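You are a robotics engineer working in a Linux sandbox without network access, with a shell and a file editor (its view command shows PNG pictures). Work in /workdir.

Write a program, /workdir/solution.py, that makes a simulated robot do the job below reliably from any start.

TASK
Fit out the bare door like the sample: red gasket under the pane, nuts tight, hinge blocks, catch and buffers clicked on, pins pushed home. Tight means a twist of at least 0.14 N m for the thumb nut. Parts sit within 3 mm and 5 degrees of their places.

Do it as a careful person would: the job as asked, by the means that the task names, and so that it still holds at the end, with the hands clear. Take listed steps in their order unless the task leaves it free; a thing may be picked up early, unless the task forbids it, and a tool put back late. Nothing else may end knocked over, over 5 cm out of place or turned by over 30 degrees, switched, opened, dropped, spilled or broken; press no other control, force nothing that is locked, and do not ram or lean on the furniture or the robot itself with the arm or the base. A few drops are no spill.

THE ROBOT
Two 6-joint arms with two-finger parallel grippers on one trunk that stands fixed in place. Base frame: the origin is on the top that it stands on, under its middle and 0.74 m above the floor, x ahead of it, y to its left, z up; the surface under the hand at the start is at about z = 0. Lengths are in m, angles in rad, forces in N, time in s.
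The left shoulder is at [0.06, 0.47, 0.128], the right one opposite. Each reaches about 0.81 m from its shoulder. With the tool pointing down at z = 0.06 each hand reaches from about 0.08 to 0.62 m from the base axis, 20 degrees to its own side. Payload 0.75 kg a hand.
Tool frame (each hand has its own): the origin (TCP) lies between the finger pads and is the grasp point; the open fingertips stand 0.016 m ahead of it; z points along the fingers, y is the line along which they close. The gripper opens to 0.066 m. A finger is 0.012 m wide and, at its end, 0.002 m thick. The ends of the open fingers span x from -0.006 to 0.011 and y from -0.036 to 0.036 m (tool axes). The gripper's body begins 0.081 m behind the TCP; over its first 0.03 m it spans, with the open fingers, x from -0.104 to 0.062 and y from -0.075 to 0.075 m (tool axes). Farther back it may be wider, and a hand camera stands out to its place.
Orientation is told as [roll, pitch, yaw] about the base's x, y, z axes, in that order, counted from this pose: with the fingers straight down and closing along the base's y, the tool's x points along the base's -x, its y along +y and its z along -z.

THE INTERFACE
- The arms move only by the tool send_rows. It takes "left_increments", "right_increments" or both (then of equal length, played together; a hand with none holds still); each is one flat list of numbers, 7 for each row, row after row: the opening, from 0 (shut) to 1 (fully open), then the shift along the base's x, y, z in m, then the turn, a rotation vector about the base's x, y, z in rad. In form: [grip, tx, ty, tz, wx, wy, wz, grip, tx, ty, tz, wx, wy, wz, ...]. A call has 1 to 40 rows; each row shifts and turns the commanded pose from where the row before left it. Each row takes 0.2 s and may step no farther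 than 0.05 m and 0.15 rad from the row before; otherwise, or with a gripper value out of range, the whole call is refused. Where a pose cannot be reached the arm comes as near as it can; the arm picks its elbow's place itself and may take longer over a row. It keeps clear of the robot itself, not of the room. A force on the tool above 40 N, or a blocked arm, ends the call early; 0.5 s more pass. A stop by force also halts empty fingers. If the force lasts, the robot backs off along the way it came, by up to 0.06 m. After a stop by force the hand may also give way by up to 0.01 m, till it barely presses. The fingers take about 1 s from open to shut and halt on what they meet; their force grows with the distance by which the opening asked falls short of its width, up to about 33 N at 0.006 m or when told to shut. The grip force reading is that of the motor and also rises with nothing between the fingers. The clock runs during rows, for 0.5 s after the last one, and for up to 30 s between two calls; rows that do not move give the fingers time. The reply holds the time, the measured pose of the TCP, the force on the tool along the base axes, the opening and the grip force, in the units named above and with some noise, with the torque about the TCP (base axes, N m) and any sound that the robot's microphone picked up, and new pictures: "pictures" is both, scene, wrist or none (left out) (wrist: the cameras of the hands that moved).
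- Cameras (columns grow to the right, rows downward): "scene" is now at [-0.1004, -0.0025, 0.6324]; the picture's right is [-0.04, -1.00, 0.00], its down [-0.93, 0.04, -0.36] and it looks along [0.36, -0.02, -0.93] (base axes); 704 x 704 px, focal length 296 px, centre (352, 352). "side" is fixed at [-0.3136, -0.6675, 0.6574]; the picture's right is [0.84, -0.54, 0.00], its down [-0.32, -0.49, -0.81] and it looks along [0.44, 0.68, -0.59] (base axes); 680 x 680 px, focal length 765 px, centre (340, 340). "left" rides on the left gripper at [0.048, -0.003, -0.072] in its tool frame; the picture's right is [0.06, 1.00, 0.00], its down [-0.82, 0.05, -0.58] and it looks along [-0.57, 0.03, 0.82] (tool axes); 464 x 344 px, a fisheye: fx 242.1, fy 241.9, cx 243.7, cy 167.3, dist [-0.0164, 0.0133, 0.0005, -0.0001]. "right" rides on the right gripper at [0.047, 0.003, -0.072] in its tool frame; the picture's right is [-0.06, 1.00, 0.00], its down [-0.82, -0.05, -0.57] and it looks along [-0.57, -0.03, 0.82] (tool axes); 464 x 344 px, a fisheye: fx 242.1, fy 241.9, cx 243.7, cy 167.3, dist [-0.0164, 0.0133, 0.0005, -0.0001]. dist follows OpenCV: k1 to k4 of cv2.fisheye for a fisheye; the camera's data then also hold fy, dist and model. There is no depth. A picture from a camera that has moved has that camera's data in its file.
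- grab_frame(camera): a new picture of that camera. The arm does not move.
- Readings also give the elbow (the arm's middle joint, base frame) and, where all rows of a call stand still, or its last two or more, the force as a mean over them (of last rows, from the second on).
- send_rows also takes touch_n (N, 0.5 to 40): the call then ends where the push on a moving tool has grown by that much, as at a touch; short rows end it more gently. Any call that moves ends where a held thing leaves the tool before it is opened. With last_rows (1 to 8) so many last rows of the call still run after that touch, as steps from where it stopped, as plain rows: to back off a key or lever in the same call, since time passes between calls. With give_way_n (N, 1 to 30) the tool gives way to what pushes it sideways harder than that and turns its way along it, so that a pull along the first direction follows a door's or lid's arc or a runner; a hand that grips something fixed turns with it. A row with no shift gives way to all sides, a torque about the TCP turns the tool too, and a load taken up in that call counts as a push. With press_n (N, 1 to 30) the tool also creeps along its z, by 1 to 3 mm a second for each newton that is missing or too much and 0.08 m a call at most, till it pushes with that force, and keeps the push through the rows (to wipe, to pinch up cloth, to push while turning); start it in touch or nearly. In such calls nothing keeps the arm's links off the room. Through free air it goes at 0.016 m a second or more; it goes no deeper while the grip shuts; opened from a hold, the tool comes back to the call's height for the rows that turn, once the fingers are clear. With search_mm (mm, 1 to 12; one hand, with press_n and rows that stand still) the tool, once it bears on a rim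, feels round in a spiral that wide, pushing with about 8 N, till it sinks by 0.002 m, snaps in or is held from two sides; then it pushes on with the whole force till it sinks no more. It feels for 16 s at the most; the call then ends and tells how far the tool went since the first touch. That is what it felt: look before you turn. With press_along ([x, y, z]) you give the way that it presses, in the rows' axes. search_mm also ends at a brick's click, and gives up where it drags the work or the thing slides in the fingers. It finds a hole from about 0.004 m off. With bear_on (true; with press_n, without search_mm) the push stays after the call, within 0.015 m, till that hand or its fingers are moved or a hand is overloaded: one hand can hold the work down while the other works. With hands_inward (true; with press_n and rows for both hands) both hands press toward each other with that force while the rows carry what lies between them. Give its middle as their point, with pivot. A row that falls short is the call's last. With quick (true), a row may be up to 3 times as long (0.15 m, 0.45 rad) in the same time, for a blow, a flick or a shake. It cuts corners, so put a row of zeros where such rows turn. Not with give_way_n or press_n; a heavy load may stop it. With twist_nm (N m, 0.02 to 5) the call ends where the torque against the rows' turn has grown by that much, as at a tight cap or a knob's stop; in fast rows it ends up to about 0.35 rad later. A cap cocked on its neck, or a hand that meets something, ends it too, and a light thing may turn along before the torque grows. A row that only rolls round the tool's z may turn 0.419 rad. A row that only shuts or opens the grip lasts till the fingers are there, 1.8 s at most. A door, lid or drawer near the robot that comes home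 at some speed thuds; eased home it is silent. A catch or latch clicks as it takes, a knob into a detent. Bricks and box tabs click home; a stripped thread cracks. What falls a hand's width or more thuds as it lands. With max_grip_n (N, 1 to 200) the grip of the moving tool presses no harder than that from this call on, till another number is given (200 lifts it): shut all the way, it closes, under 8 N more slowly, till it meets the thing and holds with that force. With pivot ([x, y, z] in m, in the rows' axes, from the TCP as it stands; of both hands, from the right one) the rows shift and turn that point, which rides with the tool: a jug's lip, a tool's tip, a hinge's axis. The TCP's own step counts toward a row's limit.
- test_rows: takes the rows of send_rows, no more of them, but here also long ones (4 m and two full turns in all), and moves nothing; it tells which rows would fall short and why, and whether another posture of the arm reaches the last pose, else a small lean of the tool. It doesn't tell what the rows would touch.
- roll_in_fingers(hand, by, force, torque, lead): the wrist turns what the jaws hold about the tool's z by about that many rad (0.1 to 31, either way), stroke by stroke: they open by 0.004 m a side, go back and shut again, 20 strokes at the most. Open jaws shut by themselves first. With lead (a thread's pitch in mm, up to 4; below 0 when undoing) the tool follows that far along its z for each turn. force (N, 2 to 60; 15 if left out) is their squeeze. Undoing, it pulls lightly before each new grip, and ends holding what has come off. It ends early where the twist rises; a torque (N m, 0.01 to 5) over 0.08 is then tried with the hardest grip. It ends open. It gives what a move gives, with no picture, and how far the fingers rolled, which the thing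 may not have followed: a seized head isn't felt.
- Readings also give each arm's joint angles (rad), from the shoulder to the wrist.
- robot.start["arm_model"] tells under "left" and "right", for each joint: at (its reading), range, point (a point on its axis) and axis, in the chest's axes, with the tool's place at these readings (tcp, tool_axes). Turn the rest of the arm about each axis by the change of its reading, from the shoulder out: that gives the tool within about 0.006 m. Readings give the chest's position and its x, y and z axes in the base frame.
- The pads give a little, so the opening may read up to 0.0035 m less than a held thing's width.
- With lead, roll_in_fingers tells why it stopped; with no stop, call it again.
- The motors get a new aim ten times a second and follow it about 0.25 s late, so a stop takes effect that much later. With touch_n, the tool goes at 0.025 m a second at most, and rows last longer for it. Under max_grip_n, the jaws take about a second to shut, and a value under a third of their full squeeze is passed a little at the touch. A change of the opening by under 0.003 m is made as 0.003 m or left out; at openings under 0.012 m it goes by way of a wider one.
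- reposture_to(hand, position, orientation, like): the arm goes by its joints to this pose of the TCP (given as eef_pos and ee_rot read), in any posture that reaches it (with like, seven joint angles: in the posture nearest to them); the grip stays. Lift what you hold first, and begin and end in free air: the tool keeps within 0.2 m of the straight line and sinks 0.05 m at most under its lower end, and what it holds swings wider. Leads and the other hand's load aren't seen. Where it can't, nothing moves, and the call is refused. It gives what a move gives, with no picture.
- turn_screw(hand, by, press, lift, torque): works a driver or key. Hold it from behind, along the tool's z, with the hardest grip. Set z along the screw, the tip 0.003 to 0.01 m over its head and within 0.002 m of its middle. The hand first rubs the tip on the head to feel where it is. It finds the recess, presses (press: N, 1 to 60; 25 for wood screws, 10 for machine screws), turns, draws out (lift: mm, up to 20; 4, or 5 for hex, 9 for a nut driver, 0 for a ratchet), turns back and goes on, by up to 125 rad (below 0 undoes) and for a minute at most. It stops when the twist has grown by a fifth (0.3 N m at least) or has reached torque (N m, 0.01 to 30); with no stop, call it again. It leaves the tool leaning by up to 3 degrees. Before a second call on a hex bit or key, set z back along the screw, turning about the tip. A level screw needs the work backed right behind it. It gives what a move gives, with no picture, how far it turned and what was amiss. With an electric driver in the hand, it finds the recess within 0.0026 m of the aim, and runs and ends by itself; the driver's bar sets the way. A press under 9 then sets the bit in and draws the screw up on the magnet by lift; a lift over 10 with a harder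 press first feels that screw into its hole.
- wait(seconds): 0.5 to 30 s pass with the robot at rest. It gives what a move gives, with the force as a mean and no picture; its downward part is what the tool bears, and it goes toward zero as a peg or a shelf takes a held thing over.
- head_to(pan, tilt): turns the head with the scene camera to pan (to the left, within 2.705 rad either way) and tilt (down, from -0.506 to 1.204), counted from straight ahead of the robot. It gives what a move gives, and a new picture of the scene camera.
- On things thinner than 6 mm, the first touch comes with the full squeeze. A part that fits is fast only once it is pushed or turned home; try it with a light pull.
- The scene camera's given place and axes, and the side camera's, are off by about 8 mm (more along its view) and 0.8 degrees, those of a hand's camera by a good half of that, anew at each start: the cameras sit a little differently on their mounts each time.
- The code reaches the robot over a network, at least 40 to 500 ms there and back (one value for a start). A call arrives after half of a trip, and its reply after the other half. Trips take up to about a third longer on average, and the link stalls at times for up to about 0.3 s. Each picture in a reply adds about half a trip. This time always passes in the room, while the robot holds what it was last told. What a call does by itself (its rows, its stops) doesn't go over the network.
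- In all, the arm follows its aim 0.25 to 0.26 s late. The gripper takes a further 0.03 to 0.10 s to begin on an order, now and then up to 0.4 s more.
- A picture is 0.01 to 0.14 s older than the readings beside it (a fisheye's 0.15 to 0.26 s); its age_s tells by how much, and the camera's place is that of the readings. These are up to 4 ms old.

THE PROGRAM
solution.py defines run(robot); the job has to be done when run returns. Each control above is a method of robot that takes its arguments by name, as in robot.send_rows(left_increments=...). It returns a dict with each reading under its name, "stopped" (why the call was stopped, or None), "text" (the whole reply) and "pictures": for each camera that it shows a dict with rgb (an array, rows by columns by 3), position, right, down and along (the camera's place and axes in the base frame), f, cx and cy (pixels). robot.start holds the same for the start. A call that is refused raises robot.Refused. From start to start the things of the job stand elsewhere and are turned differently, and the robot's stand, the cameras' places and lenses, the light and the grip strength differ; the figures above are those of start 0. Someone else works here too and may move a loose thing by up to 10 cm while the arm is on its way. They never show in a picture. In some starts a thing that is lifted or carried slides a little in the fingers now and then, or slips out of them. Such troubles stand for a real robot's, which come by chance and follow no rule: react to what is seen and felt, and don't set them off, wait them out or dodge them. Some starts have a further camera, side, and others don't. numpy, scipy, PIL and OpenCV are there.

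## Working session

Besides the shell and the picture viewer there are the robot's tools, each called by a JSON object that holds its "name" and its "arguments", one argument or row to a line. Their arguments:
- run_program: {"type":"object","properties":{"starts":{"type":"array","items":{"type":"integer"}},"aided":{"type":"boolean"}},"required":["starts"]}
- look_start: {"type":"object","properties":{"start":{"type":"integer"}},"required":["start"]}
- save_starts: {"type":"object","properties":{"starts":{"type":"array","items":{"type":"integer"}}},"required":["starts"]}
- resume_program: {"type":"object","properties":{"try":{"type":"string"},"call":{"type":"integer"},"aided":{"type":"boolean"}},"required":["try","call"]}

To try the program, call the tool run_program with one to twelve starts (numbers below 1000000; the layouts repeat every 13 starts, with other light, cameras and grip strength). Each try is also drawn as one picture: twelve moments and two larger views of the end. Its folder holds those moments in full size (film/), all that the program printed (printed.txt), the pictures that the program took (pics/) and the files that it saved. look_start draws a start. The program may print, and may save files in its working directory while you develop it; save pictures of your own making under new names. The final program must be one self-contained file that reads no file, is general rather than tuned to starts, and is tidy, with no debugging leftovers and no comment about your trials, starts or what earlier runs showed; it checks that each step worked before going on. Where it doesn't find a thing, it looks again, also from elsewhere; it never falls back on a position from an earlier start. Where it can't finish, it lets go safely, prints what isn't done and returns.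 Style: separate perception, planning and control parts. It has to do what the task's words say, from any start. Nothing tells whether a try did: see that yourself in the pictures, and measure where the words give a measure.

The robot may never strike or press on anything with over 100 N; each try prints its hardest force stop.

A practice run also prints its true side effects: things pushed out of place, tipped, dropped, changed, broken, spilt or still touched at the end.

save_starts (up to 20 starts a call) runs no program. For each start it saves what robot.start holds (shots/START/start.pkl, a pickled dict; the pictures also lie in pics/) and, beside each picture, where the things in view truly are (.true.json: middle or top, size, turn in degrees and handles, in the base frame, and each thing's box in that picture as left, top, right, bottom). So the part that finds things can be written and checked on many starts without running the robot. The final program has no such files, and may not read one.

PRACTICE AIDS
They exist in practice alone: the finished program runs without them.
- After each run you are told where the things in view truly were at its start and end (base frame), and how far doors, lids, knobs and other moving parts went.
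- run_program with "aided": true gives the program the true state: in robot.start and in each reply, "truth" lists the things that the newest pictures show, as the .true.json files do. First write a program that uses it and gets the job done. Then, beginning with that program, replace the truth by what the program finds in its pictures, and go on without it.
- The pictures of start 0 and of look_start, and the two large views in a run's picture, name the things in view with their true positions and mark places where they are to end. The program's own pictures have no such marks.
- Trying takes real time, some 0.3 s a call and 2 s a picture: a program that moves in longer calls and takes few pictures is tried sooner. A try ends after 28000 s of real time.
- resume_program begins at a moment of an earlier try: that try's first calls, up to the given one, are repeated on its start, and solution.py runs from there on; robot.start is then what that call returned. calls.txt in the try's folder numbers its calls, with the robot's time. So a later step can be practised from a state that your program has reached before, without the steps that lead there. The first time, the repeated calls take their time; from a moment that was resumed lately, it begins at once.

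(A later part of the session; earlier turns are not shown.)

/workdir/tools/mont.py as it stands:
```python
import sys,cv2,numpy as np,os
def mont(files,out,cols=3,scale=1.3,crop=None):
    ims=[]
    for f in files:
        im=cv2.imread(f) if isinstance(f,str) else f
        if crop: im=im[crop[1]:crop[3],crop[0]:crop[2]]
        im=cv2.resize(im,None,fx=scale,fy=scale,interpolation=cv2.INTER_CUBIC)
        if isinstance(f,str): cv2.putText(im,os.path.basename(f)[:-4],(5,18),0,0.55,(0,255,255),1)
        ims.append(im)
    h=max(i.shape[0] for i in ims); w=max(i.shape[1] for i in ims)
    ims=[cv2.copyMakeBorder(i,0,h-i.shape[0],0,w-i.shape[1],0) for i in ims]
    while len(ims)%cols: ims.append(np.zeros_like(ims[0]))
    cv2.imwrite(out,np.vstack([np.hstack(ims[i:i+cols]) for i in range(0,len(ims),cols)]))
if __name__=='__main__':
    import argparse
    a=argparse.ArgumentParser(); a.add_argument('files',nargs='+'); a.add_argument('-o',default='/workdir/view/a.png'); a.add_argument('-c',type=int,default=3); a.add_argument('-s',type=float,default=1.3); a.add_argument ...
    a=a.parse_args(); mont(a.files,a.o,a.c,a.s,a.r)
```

```bash
cd /workdir; sed -n 330,700p src/65_fitter.py; cat src/70_job.py
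```

```text
        arm.roll_to(min(first + 2.6, last), still=1)
        arm.find_axis(first)
        pose = seat.pose(yaw_of(inverse(self.calibration.door) @ arm.pose @ arm.held))
        self.glance(arm, self.goal(arm, raised(pose, 0.02)))
        self.enter(arm, seat, pose)
        if self.short_of(arm, pose)[2] > 0.0058 and arm.force[2] < 5:
            arm.steer(arm.held[:3, 3], self.goal(arm, raised(pose, 0.004)))
        arm.ease_off()
        self.spin(arm)
        if not self.stays(arm, pose):
            arm.roll_to(first)
            raise Trouble("it runs off its stud")
        arm.grasp, self.turned, self.twists = None, 0.0, []

    def spin(self, arm):
        """Roll to the end of the stroke, or until the nut gets stiff."""
        self.stiff = bool(arm.roll_to(self.stroke[1], 0.2, twist_nm=0.1)["stopped"])
        self.drags += [arm.torque[2]] * (not self.stiff)

    def stays(self, arm, pose):
        """Whether the held nut is still on its stud; it may have dragged the door along."""
        seen = False
        if length(self.short_of(arm, pose)[:2]) > 0.003:
            self.calibration.doubt(self.calibration.DOOR, 0.005, 0.03)
            seen = self.lookout.see_door(arm, arm.view(), (16, 8, 4, 3))
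        note('  stays', self.short_of(arm, pose) * 1e3, seen, self.stiff)  #DEV
        return length(self.short_of(arm, pose)[:2]) < (0.0055 if seen else 0.009)

    @property
    def tight(self):
        best = max(self.twists, default=0)
        return best > self.AMPLE or len(self.twists) >= (3 if best > 1.2 * self.TIGHT else 5)

    def finish(self, arm, seat):
        """Run the nut down its stud, stroke by stroke, and tighten it."""
        def say(text): note('  ', text, (inverse(self.calibration.door @ seat.pose()) @ arm.pose @ frame((0, 0, TIP)))[:3, 3] * 1e3 - [0, 0, arm.overhang * 1e3], 'lean', arm.pose[:2, 2] * 1e3, 'roll %.2f' % arm.roll, 'F', arm.force, 'Tz %.3f' % arm.torque[2], 'w %.1f' % (arm.width * 1e3))  #DEV
        say('rests')  #DEV
        if not self.grips(arm) and self.height(arm, seat) is None:
            raise Lost("it is not on its stud", Part(NUT, self.calibration.door @ seat.pose(), "steel"))
        first, last = self.stroke
        for _ in range(int(2 * np.pi * (self.TURNS + 2) / (last - first)) + 9):
            if self.tight:
                break
            if not self.grips(arm):
                self.grip_anew(arm, seat, first)
                say('regripped')  #DEV
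            if not (self.stiff or self.grips_bar(arm) or arm.roll > last - 0.5):
                self.spin(arm)
                say('stopped' if self.stiff else 'turned')  #DEV
            twist = self.tighten(arm) if self.stiff and arm.roll < last - 0.5 else None
            self.turned += arm.roll - first
            self.judge(arm, twist)
            self.let_go(arm, seat)
        else:
            raise Trouble("it does not get tight")
        height = self.height(arm, seat)
        note('  SEATED turns %.2f' % (self.turned / 2 / np.pi), 'twists', np.array(self.twists) * 1e3)  #DEV
        if self.turned < 2 * np.pi * (self.TURNS - 0.7) and (height is None or height > 0.0025):
            self.twists = []
            raise Trouble("it jams before it is down")
        if max(self.twists) < self.TIGHT:
            print(f"The {seat} slips in the fingers at {max(self.twists):.2f} N m.")

    @staticmethod
    def grips(arm):
        return arm.opening == 0 and arm.width > 0.6 * NUT.size[0]

    @staticmethod
    def grips_bar(arm):
        """Whether the fingers stand wider than they do round the nut alone, which dents their pads."""
        return arm.width > NUT.size[0] - 0.0003

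    def height(self, arm, seat):
        """Look from above how high the nut stands over the glazing bar. None if it is not on its stud."""
        arm.opening = self.OPENING
        view = self.look_over(arm, seat)
        for again in (False, True):
            if again:
                view = self.lookout.look_at_door(arm, hover(arm.pose @ flat(0.015, 0), 0.11))
            pose = raised(self.calibration.door @ seat.pose(), 0.002)
            fit = fit_pose(view, NUT, pose, [3e-4, 3e-4, 0.004, 0.005, 0.005, 0], (8, 4, 2))
            note('  nut height', fs(fit), fit.values * 1e3 + [0, 0, 2, 0, 0, 0] if fit else '')  #DEV
            if fit and fit.share > 0.5:
                return 0.002 + fit.values[2]
        return None

    def tips_over_bar(self, arm, seat, height, point):
        """The upright pose that has a point of the tool on the stud's axis, at a height over the glazing bar."""
        place = apply(self.calibration.door, seat.place) + UP * (height + self.lift + arm.overhang)
        return hand_pose(*place, yaw_of(arm.pose @ FINGERS_DOWN)) @ frame(-point)

    def let_go(self, arm, seat):
        """Open the fingers and lift them well off the glazing bar; first off the nut if they have slipped from it."""
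        arm.ease_off()
        if not self.grips(arm):
            arm.move(raised(arm.pose, 0.02), step=0.008)
        arm.grip(self.OPENING)
        rise = arm.miss(self.tips_over_bar(arm, seat, 0.011, TIP * UP))[2]
        if rise > 0.003:
            arm.steer(TIP * UP, raised(arm.pose, rise))

    def grip_anew(self, arm, seat, roll):
        """Roll back, and shut the fingers round the nut again, wherever the door has crept.

        To spin it, it is taken on the wrist's axis; to tighten it, deep in the middle of the pads."""
        self.calibration.doubt(self.calibration.DOOR, 0.001, 0.01)
        if not self.lookout.see_door(arm, arm.view(arm.roll_to(roll, still=2, pictures="wrist"))):
            self.look_over(arm, seat)
        point, height = (FINGERTIPS, 0.005) if self.stiff else (TIP * UP, 0.0065)
        goal = self.tips_over_bar(arm, seat, height, point)
        miss = arm.miss(goal, point)
        lean = miss[3:5] - arm.fine_turns(miss[:3], miss[5], point)[1]
        if length(lean) > 0.03 or length(miss[:2]) > 0.006 or miss[2] < -0.02:
            arm.move(raised(arm.pose, max(0.018 + miss[2], 0)), step=0.008)
            arm.aim(goal, point, 0.018 * UP)
            arm.steer(point, raised(goal, 0.016))
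        for _ in range(4):
            miss = arm.miss(goal, point)
            note('    centre', miss * 1e3)  #DEV
            if length(miss[:2]) < 0.0009 and abs(miss[2]) < 0.0025:
                break
            arm.steer(point, raised(goal, -miss[2] * (abs(miss[2]) < 0.0025)))
        arm.grip(0)
        if not self.grips(arm):
            raise Trouble("the fingers miss it")

    def tighten(self, arm):
        """Turn on in small steps, until the twist is ample or the fingers have slipped over one of the nut's edges."""
        felt, twist = [], 0.0
        while len(felt) < 17 and twist < self.AMPLE and arm.roll < 2.95 and self.grips(arm):
            arm.roll_to(arm.roll + 0.04, still=1)
            felt.append(arm.torque[2] - np.median(self.drags))
            twist = max(twist, np.sum(felt[-3:]) / 3)
        note('   felt', np.round(np.array(felt) * 1e2).astype(int), 'twist %.3f' % twist, 'drag %.3f' % np.median(self.drags), 'w %.1f' % (arm.width * 1e3))  #DEV
        return twist

    def judge(self, arm, twist):
        """Count a twist as the nut's, unless the fingers have met the glazing bar; so they have if it comes early."""
        hard, early = twist is not None and twist > 0.09, self.turned < 2 * np.pi * (self.TURNS - 0.15)
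        if self.grips_bar(arm) or (hard and early and self.lift < self.MOST_LIFT):
            self.stiff, self.lift = bool(self.twists), min(self.lift + 0.003, self.MOST_LIFT)
            note('  LIFT %.0f' % (self.lift * 1e3))  #DEV
        elif hard:
            self.twists.append(twist)
        elif twist is not None and self.grips(arm) and not self.twists:
            self.stiff = False


class Pinning(Handler):
    """The hinge pins. The other hand holds the loose door down while a pin is pushed."""

    def __init__(self, rig, lookout):
        super().__init__(rig, lookout)
        self.shortfall = 0.0    # how far the pin has still to go
        self.trials = cycle(self.TRIALS[2:])

    @staticmethod
    def bears(arm):
        return arm.pose[2, 3] < 0.07 and arm.force[2] > 10

    def hold_door(self, arm, seat):
        """Press the door down by its other hinge block, unless the hand does so already."""
        for force in (18, 15, 12):
            if self.bears(arm):
                break
            door = self.calibration.door
            plan = plan_hold(arm, self.stand, door, seat)
            if not plan:
                break
            arm.opening = 0
            self.lookout.see_door(arm, arm.look(*plan[1], raised(plan[0], 0.02)))
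            goal = raised(self.calibration.door @ inverse(door) @ plan[0], arm.overhang)
            arm.move(raised(goal, 0.005), step=0.008)
            arm.press(force, rows=12, bear_on=True)
            note('  helper miss', arm.miss(goal) * 1e3, 'F', arm.force, 'joints', arm.joints)  #DEV
        if not self.bears(arm):
            raise Trouble("no hand can hold the door down")

    def free_door(self, arm):
        """Lift the hand off the door. If the door comes along, the fingers have snagged and are stood upright first."""
        if self.bears(arm):
            arm.press(1)
            resting = arm.pose
            arm.move(raised(resting @ frame((0, 0, -0.02)), 0.01), step=0.012, still=2)
            note('  lifted F', arm.force)  #DEV
            if arm.force[2] < -6:
                arm.move(resting, step=0.012)
                self.rig.other(arm).park()
                upright = hand_pose(*apply(resting, FINGERTIPS), yaw_of(resting @ FINGERS_DOWN)) @ frame(-FINGERTIPS)
                arm.move(raised(upright, 0.006), raised(upright, 0.025), step=0.012)
        arm.park()

    def shove(self, arm, along, forces, distance):
        """Push along a line with one force after the other, until the hand has gone the distance or is barred."""
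        start, back, steered = arm.pose, arm.STILL, arm.STILL
        for number, force in enumerate(forces):
            arm.press(force, along, 10, back)
            steered, miss = steered + back, arm.miss(start, FINGERTIPS)
            gone = -miss[:3] @ along
            back = np.r_[miss[:3] + gone * along, 0, 0, miss[5]]
            note('  shove', force, 'gone %.1f' % (1e3 * gone), miss[:3] * -1e3, 'F', arm.force, 'helper', self.rig.other(arm).force, 'turn', miss[3:] * -1e3)  #DEV
            if gone > distance or (number and gone < 0.0015):
                break
        arm.press(1, along, aside=-steered)

    def put(self, arm, seat):
        """Find the hole with the pin's tip, and push the pin in as far as the fingers let it."""
        pose = self.present(arm, seat, (-seat.entry - 0.006, 0, 0))
        for trial in ((0, 0), next(self.trials), next(self.trials)):
            self.hold_door(self.rig.other(arm), seat)
            self.glance(arm, arm.pose)
            tip, along = apply(arm.held, (PIN_TIP, 0, PIN.size[2] / 2)), (self.calibration.door @ pose)[:3, 0]
            rim = self.goal(arm, pose @ frame((-seat.entry, *trial)))
            arm.aim(rim, tip, -0.004 * along)
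            for depth in (-0.002, -0.001, 0.004):
                arm.steer(tip, frame(depth * along) @ rim)
                note('  pin at', depth * 1e3, -arm.miss(rim, tip) @ np.kron(np.eye(2), (self.calibration.door @ pose)[:3, :3]) * 1e3, 'F', arm.force)  #DEV
            self.shove(arm, along, (7, 9, 11, 13, 14, 15), 0.017 + arm.miss(rim, tip)[:3] @ along)
            self.calibration.doubt(self.calibration.DOOR, 0.003, 0.02)
            seen = self.glance(arm, arm.pose)
            self.shortfall = -self.short_of(arm, pose)[0]
            note('  pin short', self.short_of(arm, pose) * 1e3, seen)  #DEV
            if self.shortfall < seat.entry - (0.009 if seen else 0.016):
                self.release(arm)
                return
            arm.move(self.goal(arm, pose @ flat(-seat.entry - 0.007, 0)), step=0.004)
        self.free_door(self.rig.other(arm))     # the pin may have turned in the fingers, so it is taken anew
        raise Lost("it does not go in", self.pass_on(arm, arm))

    def finish(self, arm, seat):
        """Push the pin home, harder each time, until it is seen to be there."""
        for forces in ((9, 13), (12, 15), (15, 18)):
            self.push(arm, seat, forces)
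            self.shortfall = self.measure(arm, seat)
            if self.shortfall < 0.002:
                return
        raise Trouble("it does not go home")

    def push(self, arm, seat, forces):
        """Push the pin from behind its head with shut fingers. The hand stays low, under the other one."""
        def behind():
            pose = self.calibration.door @ seat.pose() @ flat(-0.036 - self.shortfall, 0, arm.overhang)
            return pose @ Grasp(PIN).tool

        helper, along = self.rig.other(arm), (self.calibration.door @ seat.pose())[:3, 0]
        arm.move(raised(arm.pose, 0.018), step=0.009)
        arm.opening = 0
        arm.move(*[hover(behind())] * (not self.bears(helper)), raised(behind(), 0.018), step=0.02)
        self.hold_door(helper, seat)
        arm.aim(behind(), FINGERTIPS, 0.005 * UP)
        arm.steer(FINGERTIPS, behind())
        note('  behind', arm.miss(behind()) * 1e3, 'F', arm.force)  #DEV
        self.shove(arm, along, forces, self.shortfall + 0.01)
        back = frame(-0.005 * along) @ arm.pose
        arm.move(back, raised(back, 0.02), step=0.008)
        self.free_door(helper)

    def measure(self, arm, seat):
        """How far the pin has still to go."""
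        self.look_over(arm, seat)
        arm.opening = FULL_OPENING
        for again in (False, True):
            if again:
                self.lookout.find_door(arm)
            plan = plan_pin_view(arm, self.stand, self.calibration.door, seat)
            if not plan:
                raise Trouble("it cannot be looked at")
            view = self.lookout.look_at_door(arm, *plan[1], plan[0])
            shortfall = pin_shortfall(view, self.calibration.door @ seat.pose())
            note('  SEATED shortfall %.1f' % (shortfall * 1e3 if shortfall is not None else np.nan))  #DEV
            if shortfall is not None:
                return shortfall
        raise Lost("it is not in its block", Part(PIN, self.calibration.door @ seat.pose(), "steel"))


# ======================================================================================================
# The job
# ======================================================================================================

class Job:
    """Goes through the seats in their order, and tries again where a step fails."""

    TRIES = 14
    SKILLS = {GASKET: Laying, PANE: Laying, BAR: Laying, NUT: Screwing,
              BLOCK: Clicking, CATCH: Clicking, BUFFER: Clicking, PIN: Pinning}

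    def __init__(self, rig):
        self.rig, self.calibration = rig, rig.calibration
        self.lookout = Lookout(rig)
        self.handler = None
        self.wanted = None  # the loose part that is to be taken next, about where it lies
        self.misses = []    # the poses at which parts were looked for in vain

    def nearest_arm(self, place):
        return min(self.rig.arms, key=lambda arm: length(place[:2] - arm.chain.shoulder[:2]))

    def holder(self):
        return next((arm for arm in self.rig.arms if arm.grasp), None)

    def effort(self, arm, part):
        return min(awkwardness(arm, self.handler.stand, part.pose @ grasp.tool) for grasp in grasps_of(part.kind))

    def taker(self, part, seat):
        """The arm that is to take a part: the nearer one, unless only the other one gets at it."""
        arm = self.nearest_arm(part.pose[:3, 3])
        if part.kind in (GASKET, PANE) and self.handler.origin:     # it may have to go back there
            arm = self.nearest_arm(self.handler.origin.pose[:3, 3])
        elif part.ground == "green":
            arm = self.fitter(seat)
        other = self.rig.other(arm)
        return other if np.isinf(self.effort(arm, part)) and np.isfinite(self.effort(other, part)) else arm

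    def fitter(self, seat):
        """The arm that suits a seat best: the nearer one or, for a pin, the one toward which it is pushed."""
        return self.nearest_arm(apply(self.calibration.door @ seat.pose(), (0.4 * (seat.kind is PIN), 0, 0)))

    def choose(self, seat):
        """The loose part for a seat that is easiest to get at."""
        def missed(part):
            return sum(length((part.pose - pose)[:2, 3]) < 0.03 for pose in self.misses)

        for again in (False, True):
            if again:
                self.lookout.survey()
            parts = [part for part in self.lookout.bench.parts if part.kind is seat.kind and missed(part) < 2]
            if parts:
                return min(parts, key=lambda part: self.effort(self.taker(part, seat), part) + 5 * missed(part))
        return self.lookout.search(seat.kind)

    def fetch(self, seat):
        """Get a part into a hand that can bring it to the seat. Gives that arm."""
        arm = self.holder()
        if not arm:
            self.wanted = self.wanted or self.choose(seat)
            arm = self.taker(self.wanted, seat)
        for _ in range(4):
            if not arm.grasp:
                self.handler.take(arm, self.wanted)
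            self.wanted, fitter = None, self.fitter(seat)
            if (arm.grasp.final and (arm is fitter or seat.kind is not PIN)
                    and plan_seating(arm, self.handler.stand, self.calibration.door, seat, arm.held)):
                return arm
            if seat.kind in (GASKET, PANE):
                self.wanted = self.handler.put_back(arm)
                arm = self.taker(self.wanted, seat)
            else:
                self.wanted, arm = self.handler.pass_on(arm, fitter), fitter
        raise Trouble("no hand can bring it there")

    def regroup(self):
        """After a failed step: free and lift the hands, and see what they still hold."""
        for arm in sorted(self.rig.arms, key=lambda arm: -arm.pose[2, 2]):   # a leaning hand may be in the other's way
            if not arm.grasp and arm.opening == 0 and arm.width > 0.003:
                arm.grip(arm.width + 0.01)
            if not arm.grasp and arm.pose[2, 3] < CARRY_Z:
                arm.move(arm.lifted(0.11), step=0.015)
        arm = self.holder()
        if arm:
            self.wanted = None
            self.handler.check_hold(arm, arm.look(arm.lifted(0.1), step=0.015))
        for arm in self.rig.arms:
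            arm.leave_mast()

    def fit(self, seat):
        self.handler, arm = self.SKILLS[seat.kind](self.rig, self.lookout), None
        self.wanted, self.misses = None, []
        for attempt in range(self.TRIES):
            try:
                if attempt:
                    self.regroup()
                if not arm:
                    if self.holder() and attempt % 3 == 2:
                        self.wanted = self.handler.put_back(self.holder())
                    holder = self.fetch(seat)
                    self.handler.put(holder, seat)
                    arm = holder
                self.handler.finish(arm, seat)
                self.rig.done.append(seat)
                return
            except Trouble as trouble:
                note('TROUBLE', trouble)  #DEV
                print(f"The {seat}: {trouble}.")
                if isinstance(trouble, Lost):
                    self.misses += [self.wanted.pose] if self.wanted and not trouble.part else []
                    arm, self.wanted = None, trouble.part
                    if not trouble.part:
                        self.lookout.bench.parts = []
        raise Trouble(f"the {seat} could not be fitted")

    def work(self):
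        try:
            for seat in SEATS:
                if seat not in self.rig.done:  #DEV
                    self.fit(seat)  #DEV
                continue  #DEV
                self.fit(seat)
        finally:
            if self.holder():
                self.handler.put_back(self.holder())


def run(robot):
    rig = Rig(robot)
    robot.rig = rig  #DEV
    for step in (lambda: Job(rig).work(), *(arm.park for arm in rig.arms)):
        try:
            step()
        except Trouble as trouble:
            print(f"Stopped: {trouble}.")
    missing = [str(seat) for seat in SEATS if seat not in rig.done]
    print("Not done: " + "; ".join(missing) if missing else "The door is fitted out.")
```

```bash
cd /workdir; cat runs/033_start140/printed.txt | tail -40; grep -n "TAKE\|TROUBLE" runs/033_start140/notes.txt | tail -30; ls runs/033_start140 runs/033_start140/film; cat tools/pics.py; cat /tmp/sp.py
```

```text
The thumb nut at (-36, -31) mm on the door: the thumb nut is not where it was seen.
The thumb nut at (-36, -31) mm on the door: no loose thumb nut is to be found.
The thumb nut at (-36, -31) mm on the door: no loose thumb nut is to be found.
The thumb nut at (-36, -31) mm on the door: no loose thumb nut is to be found.
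The thumb nut at (-36, -31) mm on the door: no loose thumb nut is to be found.
The thumb nut at (-36, -31) mm on the door: no loose thumb nut is to be found.
The thumb nut at (-36, -31) mm on the door: no loose thumb nut is to be found.
The thumb nut at (-36, -31) mm on the door: no loose thumb nut is to be found.
The thumb nut at (-36, -31) mm on the door: no loose thumb nut is to be found.
The thumb nut at (-36, -31) mm on the door: no loose thumb nut is to be found.
The thumb nut at (-36, -31) mm on the door: no loose thumb nut is to be found.
The thumb nut at (-36, -31) mm on the door: no loose thumb nut is to be found.
The thumb nut at (-36, -31) mm on the door: no loose thumb nut is to be found.
The thumb nut at (-36, -31) mm on the door: no loose thumb nut is to be found.
Stopped: the thumb nut at (-36, -31) mm on the door could not be fitted.
Not done: thumb nut at (-36, -31) mm on the door; hinge block at (-98, 52) mm on the door; hinge block at (98, 52) mm on the door; catch at (0, -57) mm on the door; buffer at (104, 0) mm on the door; buffer at (104, -52) mm on the door; buffer at (-104, 0) mm on the door; buffer at (-104, -52) mm on the door; hinge pin at (-80, 52) mm on the door; hinge pin at (80, 52) mm on the door
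25:[42 91s] TAKE left gasket [ 205.4  350.8   16.0]
46:[60 123s] TAKE left pane [ 287.8  361.5   16.0]
66:[77 152s] TAKE left glazing bar [  84.5  281.3    0.0]
88:[97 184s] TAKE left glazing bar [ -5.4 312.9   0.0]
111:[121 222s] TAKE right thumb nut [  61.0 -249.5    0.0]
173:[197 379s] TAKE right thumb nut [  43.2 -147.8    0.0]
241:[290 539s] TAKE right thumb nut [  12.0 -193.5    0.0]
307:[401 736s] TAKE right thumb nut [  36.0 -294.0    0.0]
312:[417 753s] TROUBLE the thumb nut is not where it was seen
313:[444 798s] TROUBLE no loose thumb nut is to be found
314:[471 839s] TROUBLE no loose thumb nut is to be found
315:[498 879s] TROUBLE no loose thumb nut is to be found
316:[525 919s] TROUBLE no loose thumb nut is to be found
317:[552 959s] TROUBLE no loose thumb nut is to be found
318:[579 999s] TROUBLE no loose thumb nut is to be found
319:[606 1039s] TROUBLE no loose thumb nut is to be found
320:[633 1079s] TROUBLE no loose thumb nut is to be found
321:[660 1119s] TROUBLE no loose thumb nut is to be found
322:[687 1159s] TROUBLE no loose thumb nut is to be found
323:[714 1200s] TROUBLE no loose thumb nut is to be found
324:[741 1240s] TROUBLE no loose thumb nut is to be found
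325:[768 1280s] TROUBLE no loose thumb nut is to be found
runs/033_start140:
calls.txt
film
film.png
log.pkl
notes.txt
pics
printed.txt
solution.py

runs/033_start140/film:
00_0s.png
01_51s.png
02_91s.png
03_150s.png
04_241s.png
05_395s.png
06_551s.png
07_761s.png
08_881s.png
09_1041s.png
10_1162s.png
11_1283s.png
from lg import *
from mont import mont
import argparse
a=argparse.ArgumentParser(); a.add_argument('items',nargs='+'); a.add_argument('-c',type=int,default=4); a.add_argument('-s',type=float,default=0.9); a.add_argument('-r',type=int,nargs=4); a.add_argument('-g',type=float,default=0.8)
a=a.parse_args(); ims=[]
for it in a.items:
    run,sel=it.split(':'); L=load(run.replace('_','_start') if 'start' not in run else run)
    want=set()
    for s in sel.split(','):
        lo,_,hi=s.partition('-'); want|=set(range(int(lo),int(hi or lo)+1))
    for e in L:
        if e['n'] in want:
            for k,v in e['r']['pictures'].items():
                im=cv2.imread(v['file']); im=(255*(im/255.)**a.g).astype(np.uint8)
                if k=='scene': im=im[170:514,120:584]
                if a.r: im=im[a.r[1]:a.r[3],a.r[0]:a.r[2]]
                im=cv2.resize(im,None,fx=a.s,fy=a.s,interpolation=cv2.INTER_CUBIC); cv2.putText(im,f"{run}:{e['n']}",(3,im.shape[0]-5),0,0.5,(0,255,255),1); ims.append(im)
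mont(ims,'/workdir/view/a.png',min(a.c,len(ims)),1.0)
import sys; sys.path.insert(0,'/workdir/tools')
from lg import *
def view_at(run,i,h):
    L=load(run.replace('_','_start')); st=start_of(L); e=L[i]; C=calib_at(L,i,st); j=joints_of(C.chains[h],e['r'],h)
    v=View(pic(e,h)); v.pose=C.camera(h,j); v.clear=finger_cover(v,C.mount(h),e['r'][h+'_grip_width'])
    return L,C,j,v
if __name__=='__main__':
  for run,i,h,near in (('032_122',123,'right',(0.15,-0.015)),('032_122',125,'right',(0.15,-0.015)),('032_127',64,'right',(0.2,0)),('032_132',73,'right',(0.18,-0.06)),('032_132',75,'right',(0.18,-0.06))):
    try: L,C,j,v=view_at(run,i,h)
    except Exception as ex: print(run,i,repr(ex)); continue
    for p in spot_parts(v,NUT,np.array(near),(0.12,0.12),("mat","steel","green")):
        print(run,i,p.ground,p.pose[:3,3]*1e3)
    print([ (t['name'],t.get('middle')) for t in L[i]['r'].get('truth',[]) if 'nut' in t['name']] if isinstance(L[i]['r'].get('truth'),list) else L[i]['r'].get('truth'))
```

```bash
cd /workdir; cat runs/033_start147/printed.txt | tail -40; grep -n "TAKE\|TROUBLE" runs/033_start147/notes.txt | tail -30
```

```text
The buffer at (104, -52) mm on the door: the right hand cannot get there.
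The buffer at (104, -52) mm on the door: a move was refused: 33 is not a number from 1 to 30.
The buffer at (104, -52) mm on the door: a move was refused: 33 is not a number from 1 to 30.
The buffer at (104, -52) mm on the door: a move was refused: 33 is not a number from 1 to 30.
The buffer at (104, -52) mm on the door: a move was refused: 33 is not a number from 1 to 30.
The buffer at (104, -52) mm on the door: a move was refused: 33 is not a number from 1 to 30.
The buffer at (104, -52) mm on the door: a move was refused: 33 is not a number from 1 to 30.
The buffer at (104, -52) mm on the door: a move was refused: 33 is not a number from 1 to 30.
The buffer at (104, -52) mm on the door: a move was refused: 33 is not a number from 1 to 30.
The buffer at (104, -52) mm on the door: a move was refused: 33 is not a number from 1 to 30.
The buffer at (104, -52) mm on the door: a move was refused: 33 is not a number from 1 to 30.
The buffer at (104, -52) mm on the door: a move was refused: 33 is not a number from 1 to 30.
The buffer at (104, -52) mm on the door: a move was refused: 33 is not a number from 1 to 30.
The buffer at (104, -52) mm on the door: a move was refused: 33 is not a number from 1 to 30.
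Stopped: the buffer at (104, -52) mm on the door could not be fitted.
Not done: buffer at (104, -52) mm on the door; buffer at (-104, 0) mm on the door; buffer at (-104, -52) mm on the door; hinge pin at (-80, 52) mm on the door; hinge pin at (80, 52) mm on the door
67:[80 158s] TAKE left glazing bar [  98.9  280.8    0.0]
89:[101 188s] TAKE left glazing bar [  21.1  298.6    0.0]
111:[123 227s] TAKE right thumb nut [  61.0 -117.0    0.0]
199:[287 484s] TAKE right thumb nut [   1.2 -320.8    0.0]
216:[341 534s] TAKE left thumb nut [ 153.8   50.7   12.0]
296:[531 831s] TAKE right thumb nut [   5.5 -159.5    0.0]
394:[749 1145s] TAKE right thumb nut [   5.5 -159.5    0.0]
413:[775 1186s] TAKE left thumb nut [ 152.4   52.7   12.0]
506:[975 1482s] TAKE right hinge block [ 197.8 -192.3    0.0]
523:[996 1518s] TAKE left hinge block [ 152.4   56.2   12.0]
544:[1021 1556s] TAKE right hinge block [299.0 -94.5   0.0]
564:[1040 1586s] TAKE right catch [ 155.6 -248.2    0.0]
583:[1059 1618s] TAKE right buffer [ 117.0 -183.0    0.0]
603:[1081 1650s] TAKE right buffer [ 239.3 -336.3    0.0]
621:[1115 1685s] TAKE right buffer [ 151.4   56.3   12.0]
636:[1177 1715s] TROUBLE the right hand cannot get there
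647:[1203 1737s] TAKE right buffer [ 152.2   56.0   12.0]
682:[1241 1774s] TROUBLE a move was refused: 33 is not a number from 1 to 30
691:[1253 1787s] TROUBLE a move was refused: 33 is not a number from 1 to 30
701:[1265 1800s] TROUBLE a move was refused: 33 is not a number from 1 to 30
710:[1277 1812s] TROUBLE a move was refused: 33 is not a number from 1 to 30
720:[1290 1826s] TROUBLE a move was refused: 33 is not a number from 1 to 30
729:[1302 1838s] TROUBLE a move was refused: 33 is not a number from 1 to 30
739:[1315 1852s] TROUBLE a move was refused: 33 is not a number from 1 to 30
748:[1327 1865s] TROUBLE a move was refused: 33 is not a number from 1 to 30
758:[1339 1877s] TROUBLE a move was refused: 33 is not a number from 1 to 30
768:[1351 1889s] TROUBLE a move was refused: 33 is not a number from 1 to 30
779:[1364 1903s] TROUBLE a move was refused: 33 is not a number from 1 to 30
789:[1376 1915s] TROUBLE a move was refused: 33 is not a number from 1 to 30
799:[1388 1928s] TROUBLE a move was refused: 33 is not a number from 1 to 30
```

```bash
cd /workdir; sed -n 603,700p runs/033_start147/notes.txt | cut -c1-220; ./py tools/pics.py 033_140:401-444 -s 0.7 -c 5
```

```text
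[1081 1650s] TAKE right buffer [ 239.3 -336.3    0.0]
[1085 1656s]   locate buffer mat sur 0 share 1.00 28/28 8/8 8/8 8/8 28/28 8/8 8/8 8/8 [ 0.5  0.1  0.0  0.0  0.0  0.0]
[1086 1656s]   grasp turn 210 lean 0.0 at 0 0 crowd 0.00 1
[1087 1659s]   locate buffer mat sur 0 share 1.00 28/28 8/8 8/8 28/28 8/8 11/11 11/11 6/6 [ 0.6 -0.7  0.0  0.0  0.0  0.0]
[1089 1662s]     descend 1.3 F [ 0.6  0.2  2.2]
[1090 1663s]     descend -0.5 F [-0.7  0.9  0.1]
[1091 1664s]   pinch w 12.7
[1091 1664s]   gripped w 12.7 miss [ 1.0  0.8  1.2  2.4 -8.0 -3.5] F [-0.5 -1.0  1.8]
[1092 1666s]   held | sur 0 share 1.00 [-0.1  0.2 -0.3  0.2 -2.1 -0.0] | sur 0 share 0.97 [ 0.4  0.2 -1.2 -0.1 -0.1 -0.0] w 12.7
[1105 1666s] PLACE right buffer at (0, 0) mm on the door
[1107 1675s]   door ok sur 1 share 0.90 47/54 45/55 34/32 16/16 [ 0.7 -0.4 -0.2 -1.2 -0.0  1.3]
[1107 1675s]   held | sur 0 share 0.97 [ 0.1 -0.0  0.0 -0.0  0.0 -0.0] | sur 0 share 0.97 [ 0.5 -0.0 -0.8  0.0  2.1 -0.0] w 12.7
[1108 1677s]   door ok sur 1 share 0.93 38/39 38/45 9/9 16/16 [ 0.0 -0.1  0.0 -0.4  0.9  0.9]
[1108 1677s]   held | sur 0 share 1.00 [ 0.0  0.0 -0.0 -0.1 -0.1  0.0] | sur 0 share 1.00 [ 0.5 -0.0 -1.0 -0.0  8.5  0.0] w 12.7
[1109 1678s]   lower [ 0.0 -1.2 17.2] F [ 0.5  1.1  2.0]
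[1110 1680s]   lower [-0.9 -1.1 10.8] F [ 1.1  0.8  1.9]
[1111 1681s]   lower [-0.3  0.5  3.6] F [ 0.7  1.0  1.8]
[1112 1682s]   lower [-0.0 -0.3 -1.7] F [ 0.8  0.5  2.9]
[1115 1685s] TAKE right buffer [ 151.4   56.3   12.0]
[1119 1687s]   locate buffer green sur 0 share 1.00 28/28 8/8 8/8 8/8 28/28 8/8 8/8 8/8 [ 0.2  1.1 -0.0  0.0  0.0 -0.0]
[1121 1687s]   grasp turn 0 lean 0.0 at 0 0 crowd 0.00 1
[1122 1689s]   locate buffer green sur 0 share 1.00 28/28 8/8 8/8 8/8 28/28 12/12 4/4 12/12 [ 0.3 -1.1 -0.0  0.0  0.0  0.0]
[1124 1692s]     descend 0.6 F [ 0.0 -0.7  1.5]
[1125 1693s]   pinch w 12.7
[1125 1693s]   gripped w 12.7 miss [ 0.5 -0.3 -0.3 -7.4 -2.4 -4.5] F [ 0.2  2.5  2.7]
[1127 1695s]   held | sur 1 share 0.81 [-0.2  0.4 -0.4  2.0  1.8 -0.0] | sur 1 share 0.82 [ 0.7  0.4 -3.1  2.0 57.3 -0.0] w 12.7
[1144 1695s] PLACE right buffer at (104, -52) mm on the door
[1162 1709s]   door ok sur 0 share 0.76 10/10 42/41 16/39 [ 0.0 -0.2  0.1  0.0  0.1 -0.1]
[1162 1709s]   held | sur 0 share 0.65 [ 0.0 -0.1 -0.0  0.9  0.2 -0.0] | sur 1 share 0.70 [ 0.8 -0.1 -2.2  1.4 46.4 -0.0] w 12.7
[1163 1711s]   door REJECTED NONE [ 0.0  0.0  0.0  0.0  0.0  0.0]
[1163 1711s]   held | NONE  | sur 2 share 0.26 [ -3.9  -0.0   2.5  -0.3 154.7   0.0] w 12.7
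[1165 1715s]   search door 0.55 [ 2.0  0.0  0.0  0.0  0.0  0.0]
[1165 1715s]   door ok sur 1 share 0.93 53/53 60/62 18/31 60/60 [-0.5  2.5  0.2  0.7  0.2 -0.2]
[1177 1715s] TROUBLE the right hand cannot get there
[1178 1719s]   held | sur 0 share 0.95 [-0.0 -0.0 -0.0  1.8  0.2  0.0] | sur 1 share 0.98 [ 0.7 -0.0 -2.6  2.2 59.6 -0.0] w 12.7
[1193 1721s] PLACE right buffer at (0, 0) mm on the door
[1195 1726s]   door ok sur 2 share 0.89 61/61 56/57 15/15 4/20 [-0.0 -0.8 -0.2 -0.2 -1.3  1.2]
[1195 1726s]   held | sur 0 share 0.93 [-0.0  0.0 -0.0  0.6  0.1  0.0] | sur 1 share 0.93 [ 0.8  0.0 -2.5  0.8 52.4  0.0] w 12.7
[1196 1728s]   door ok sur 0 share 0.90 47/47 39/39 16/16 0/11 [-0.2 -0.0  0.1  0.9 -0.4  0.8]
[1196 1728s]   held | sur 0 share 0.98 [-0.0 -0.0 -0.0  1.4  0.3  0.0] | sur 1 share 1.00 [ 0.7 -0.0 -2.5  1.5 65.3 -0.0] w 12.7
[1197 1730s]   lower [-0.6  0.3 19.0] F [-0.2  0.1  1.7]
[1198 1731s]   lower [-0.8  0.3 10.8] F [ 1.2  1.1  1.3]
[1199 1732s]   lower [ 1.1 -0.2  4.3] F [-0.6  0.0  1.7]
[1200 1734s]   lower [ 1.0  0.3 -0.4] F [-0.5 -5.5  3.5]
[1203 1737s] TAKE right buffer [ 152.2   56.0   12.0]
[1207 1738s]   locate buffer green sur 0 share 1.00 28/28 8/8 8/8 8/8 28/28 8/8 8/8 8/8 [-0.9  0.7  0.0  0.0  0.0 -0.0]
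[1209 1738s]   grasp turn 0 lean 0.0 at 0 0 crowd 0.00 1
[1210 1741s]   locate buffer green sur 0 share 1.00 28/28 8/8 8/8 8/8 28/28 12/12 4/4 13/13 [ 0.7 -0.4  0.0  0.0  0.0 -0.0]
[1212 1744s]     descend 0.2 F [-0.5 -2.2  1.7]
[1213 1745s]   pinch w 12.7
[1213 1745s]   gripped w 12.7 miss [-0.1  1.6  0.2 -2.2 -0.5  2.1] F [-1.3 -3.8  2.2]
[1215 1746s]   held | sur 0 share 1.00 [ 0.4  0.1 -0.1  0.0 -3.4  0.0] | sur 0 share 0.95 [  0.9   0.1  -0.9  -0.3 -17.8   0.0] w 12.7
[1217 1746s] PLACE right buffer at (104, -52) mm on the door
[1220 1750s]   door ok sur 1 share 0.72 27/27 8/21 72/100 [-0.0 -0.4  0.3  0.1  0.8 -1.1]
[1220 1750s]   held | sur 0 share 0.74 [ 0.0 -0.1 -0.0 -0.5 -0.1 -0.0] | sur 0 share 0.72 [ 0.7 -0.1 -1.4 -0.4  4.9 -0.0] w 12.7
[1221 1752s]   door ok sur 3 share 0.59 26/28 4/22 42/73 [ 0.0 -0.7 -0.1 -0.1  0.0  2.0]
[1221 1752s]   held | NONE  | sur 2 share 0.28 [ -3.7   0.0   2.0  -0.4 134.6   0.0] w 12.7
[1223 1754s]     dip 5.6: 0.85 [ 1.0  0.1  1.5] F [ 0.2  0.4  4.0]
[1224 1756s]     dip 5.6: 0.04 [ 0.8  0.1  1.3] F [-0.8 -0.9  3.5]
[1224 1756s]   enter [ 0.0  0.0] at [ 0.7  0.4  6.8] tilt [ 0.5  4.5  8.4] F [-0.8 -0.9  3.5]
[1225 1757s]   door ok sur 0 share 0.65 26/27 9/23 47/77 [ 0.1  0.1  0.1  0.2  0.3 -1.1]
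[1225 1757s]   held | sur 1 share 0.38 [-0.2 -0.0 -0.1  0.2 -1.1  0.0] | sur 13 share 0.31 [ -9.5   0.1   8.9  -0.6 250.6   0.0] w 13.9
[1227 1760s]     dip 5.6: 1.06 [ 1.0 -0.4  0.5] F [-0.8 -0.2  1.7]
[1228 1761s]     dip 5.6: 0.45 [ 0.6 -0.3 -2.0] F [-1.0 -2.2  0.9]
[1228 1761s]   enter [ 0.0  0.0] at [ 0.7 -0.1  3.5] tilt [ 0.7 -1.3  5.7] F [-1.0 -2.2  0.9]
[1229 1762s]   > send_rows  right hand out of reach, approached as far as the arm can: row 1 (row 1: the arm would meet the robot's body; short by 0.0 m and 0.0 rad)
[1229 1762s]   press 15 z 29.4 F [-0.1 -2.2  1.7]
[1230 1763s]   > send_rows  right hand out of reach, approached as far as the arm can: row 1 (row 1: the arm would meet the robot's body; short by 0.0 m and 0.0 rad)
[1230 1763s]   press 21 z 29.3 F [-0.6 -2.0  1.6]
[1231 1764s]   > send_rows  right hand out of reach, approached as far as the arm can: row 1 (row 1: the arm would meet the robot's body; short by 0.0 m and 0.0 rad)
[1231 1764s]   relaxed [ 0.7 -0.1  3.1] F [-0.5 -2.1  1.2]
[1234 1767s]   door ok sur 0 share 0.77 48/48 14/28 76/103 [ 0.0  0.1  0.3 -0.0  1.3  0.1]
[1237 1772s]     dip 5.6: 1.10 [-1.3 -0.9  3.0] F [-0.3 -3.7  2.3]
[1238 1773s]     dip 5.6: 0.00 [-1.3 -0.9  3.0] F [ 0.4 -2.8  2.7]
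[1239 1774s]   > send_rows  right hand out of reach, approached as far as the arm can: row 1 (row 1: the arm would meet the robot's body; short by 0.0 m and 0.0 rad)
[1239 1774s]   press 21 z 37.1 F [ 0.5 -1.6  2.4]
[1240 1774s]   > send_rows  right hand out of reach, approached as far as the arm can: row 1 (row 1: the arm would meet the robot's body; short by 0.0 m and 0.0 rad)
[1240 1774s]   press 27 z 37.1 F [ 0.8 -2.6  3.2]
[1241 1774s] REFUSED send_rows 33 is not a number from 1 to 30
[1241 1774s] TROUBLE a move was refused: 33 is not a number from 1 to 30
[1246 1780s]   door ok sur 0 share 0.91 50/50 13/21 0/1 29/29 [-0.3  0.6  0.0 -0.2  0.0  1.8]
[1249 1784s]     dip 5.6: 1.21 [-1.6 -1.4  2.8] F [ 0.2 -4.0  1.4]
[1250 1785s]     dip 5.6: 0.00 [-1.6 -1.4  2.8] F [-0.1 -4.0  4.9]
[1251 1786s]   > send_rows  right hand out of reach, approached as far as the arm can: row 1 (row 1: the arm would meet the robot's body; short by 0.0 m and 0.0 rad)
[1251 1786s]   press 21 z 36.8 F [ 0.6 -5.0  4.2]
[1252 1787s]   > send_rows  right hand out of reach, approached as far as the arm can: row 1 (row 1: the arm would meet the robot's body; short by 0.0 m and 0.0 rad)
[1252 1787s]   press 27 z 36.8 F [ 0.4 -3.9  3.8]
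[1253 1787s] REFUSED send_rows 33 is not a number from 1 to 30
[1253 1787s] TROUBLE a move was refused: 33 is not a number from 1 to 30
[1258 1792s]   door ok sur 0 share 0.90 49/50 13/20 0/1 25/26 [ 0.1  0.0 -0.0 -0.3 -0.2 -1.4]
[1261 1797s]     dip 5.6: 0.82 [-0.3 -0.4  5.6] F [-0.1  0.8  1.9]
[1262 1798s]   > send_rows  right hand out of reach, approached as far as the arm can: row 2 (row 2: the arm would meet the robot's body; short by 0.003 m and 0.0 rad)
[1262 1798s]     dip 5.6: 0.14 [-0.5 -0.8  4.8] F [ 0.4 -0.1  2.4]
[1263 1799s]   > send_rows  right hand out of reach, approached as far as the arm can: row 1 (row 1: the arm would meet the robot's body; short by 0.0 m and 0.0 rad)
[1263 1799s]   press 21 z 38.7 F [ 1.0 -0.4  1.8]
[1264 1800s]   > send_rows  right hand out of reach, approached as far as the arm can: row 1 (row 1: the arm would meet the robot's body; short by 0.0 m and 0.0 rad)
[1264 1800s]   press 27 z 38.5 F [ 0.1  0.4  1.7]
[1265 1800s] REFUSED send_rows 33 is not a number from 1 to 30
```

View /workdir/view/a.png

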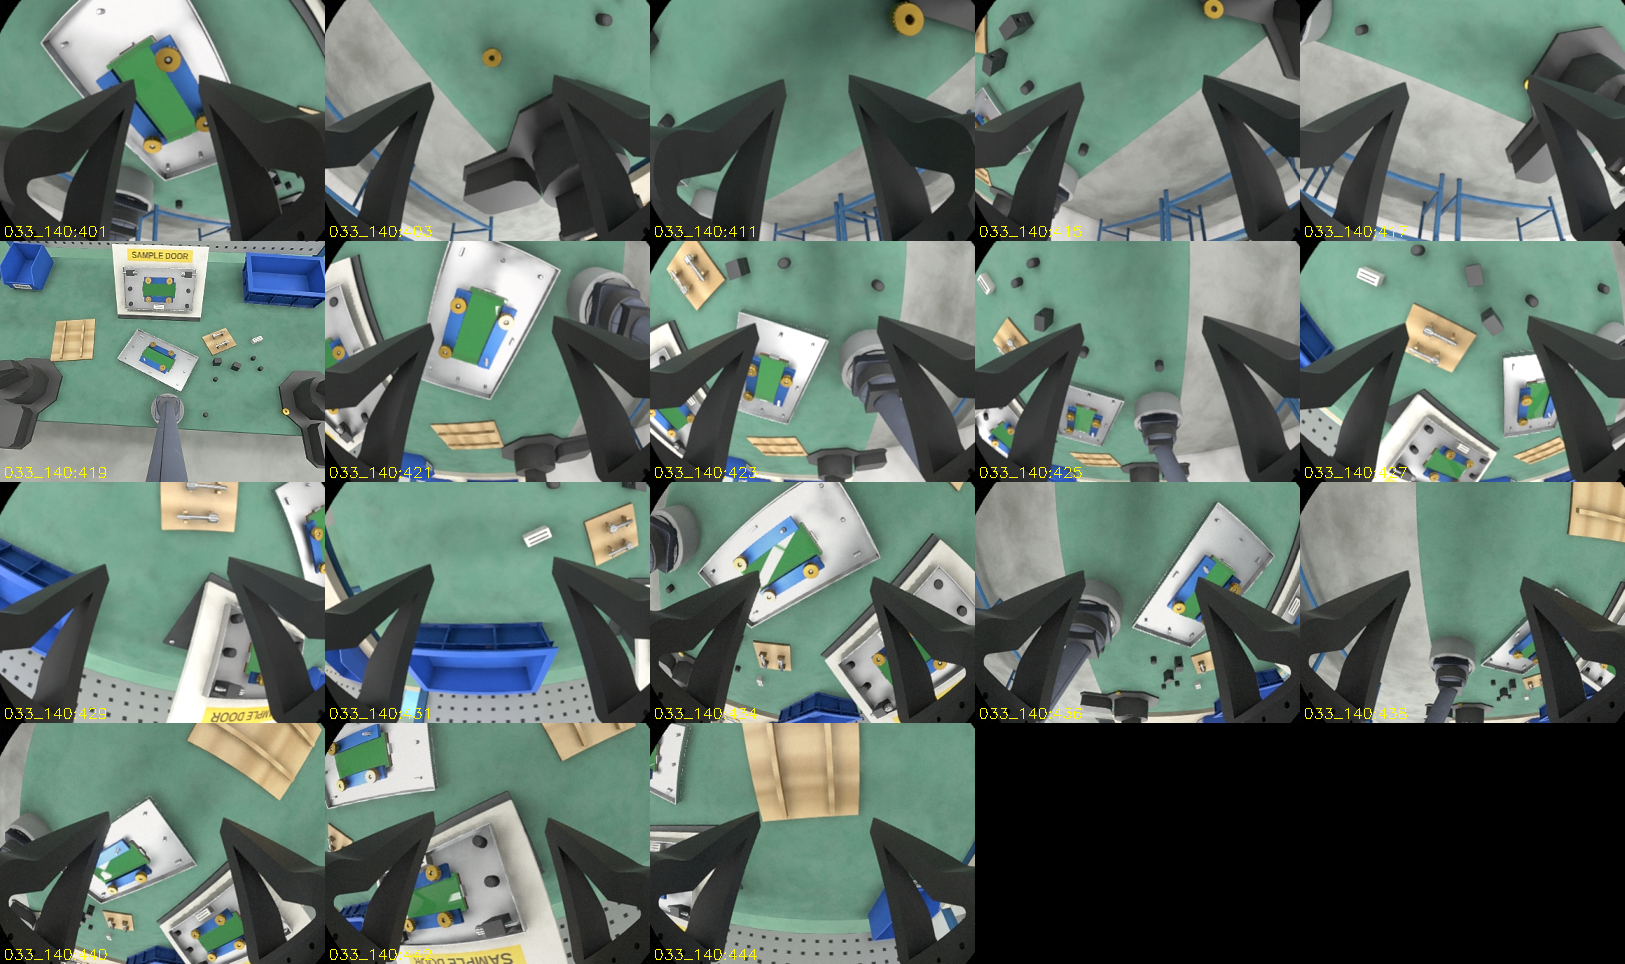

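```bash
cd /workdir; ./py tools/pics.py 033_140:403,411,415,417,419 -s 1.15 -c 3; sed -n 305,313p runs/033_start140/notes.txt | cut -c1-200; sed -n 400,420p runs/033_start140/calls.txt | cut -c1-200; cat tools/lg.py
```

```text
[401 736s]   nut height sur 1 share 1.00 9/9 9/9 8/8 8/8 8/8 8/8 [ 0.1  0.2 -0.4 -0.3  0.1  0.0]
[401 736s]   SEATED turns 6.18 twists [ 190.0  220.0]
[401 736s] TAKE right thumb nut [  36.0 -294.0    0.0]
[403 741s]   locate thumb nut mat sur 0 share 1.00 7/7 1/1 8/8 8/8 8/8 10/10 8/8 [-0.0  0.2  0.0  0.0  0.0  0.0]
[410 741s]   grasp turn 120 lean 0.0 at 0 0 crowd 0.00 1
[411 747s]   locate thumb nut mat NONE [ 0.0  0.0  0.0  0.0  0.0  0.0]
[415 749s]   locate thumb nut mat NONE [ 0.0  0.0  0.0  0.0  0.0  0.0]
[417 753s] TROUBLE the thumb nut is not where it was seen
[444 798s] TROUBLE no loose thumb nut is to be found
400 733.8 s send_rows
401 735.8 s send_rows
402 736.8 s test_rows
403 741.0 s send_rows
404 741.5 s test_rows
405 741.7 s test_rows
406 741.8 s test_rows
407 741.9 s test_rows
408 742.0 s test_rows
409 742.2 s test_rows
410 742.3 s test_rows
411 747.0 s send_rows
412 747.3 s test_rows
413 747.5 s test_rows
414 747.6 s test_rows
415 749.0 s send_rows
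416 749.3 s test_rows
417 753.0 s send_rows
418 760.9 s send_rows
419 761.0 s grab_frame
420 762.7 s test_rows
import sys,pickle,glob,os; sys.path.insert(0,'/workdir/tools')
from core import *
np.set_printoptions(precision=1,suppress=True,linewidth=220,floatmode='fixed',sign=' ')
def load(run):
    L=[]; f=open(f'/workdir/runs/{run}/log.pkl','rb')
    while True:
        try: L.append(pickle.load(f))
        except (EOFError,pickle.UnpicklingError): break
    files=sorted(glob.glob(f'/workdir/runs/{run}/pics/*.png'),key=lambda p:int(os.path.basename(p).split('_')[0]))
    by={}
    for p in files: by.setdefault(os.path.basename(p)[:-4].split('_')[1],[]).append(p)
    cnt={}
    for e in L:
        for k,v in e['r']['pictures'].items():
            i=cnt.get(k,0); cnt[k]=i+1
            v['file']=by[k][i] if i<len(by.get(k,[])) else None
    return L
def pic(e,cam):
    v=dict(e['r']['pictures'][cam]); v['rgb']=cv2.imread(v['file'])[...,::-1]; return v
def start_of(L):
    r=dict(L[0]['r']); r['pictures']={k:pic(L[0],k) for k in r['pictures']}; return r
def joints_of(ch,r,h): return ch.solve(read_pose(r,h),np.array(r[h+'_joint angles'])[Chain.MOVING])
def calib_at(L,i,st=None):
    """calibration as it was before call i+1 (after learning from picture i)"""
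    C=Calibration(st or start_of(L)); p=L[min(i+1,len(L)-1)]['pre']; C.state=p['state'].copy(); C.covariance=p['cov'].copy(); C.window_open=p['window']; return C
```

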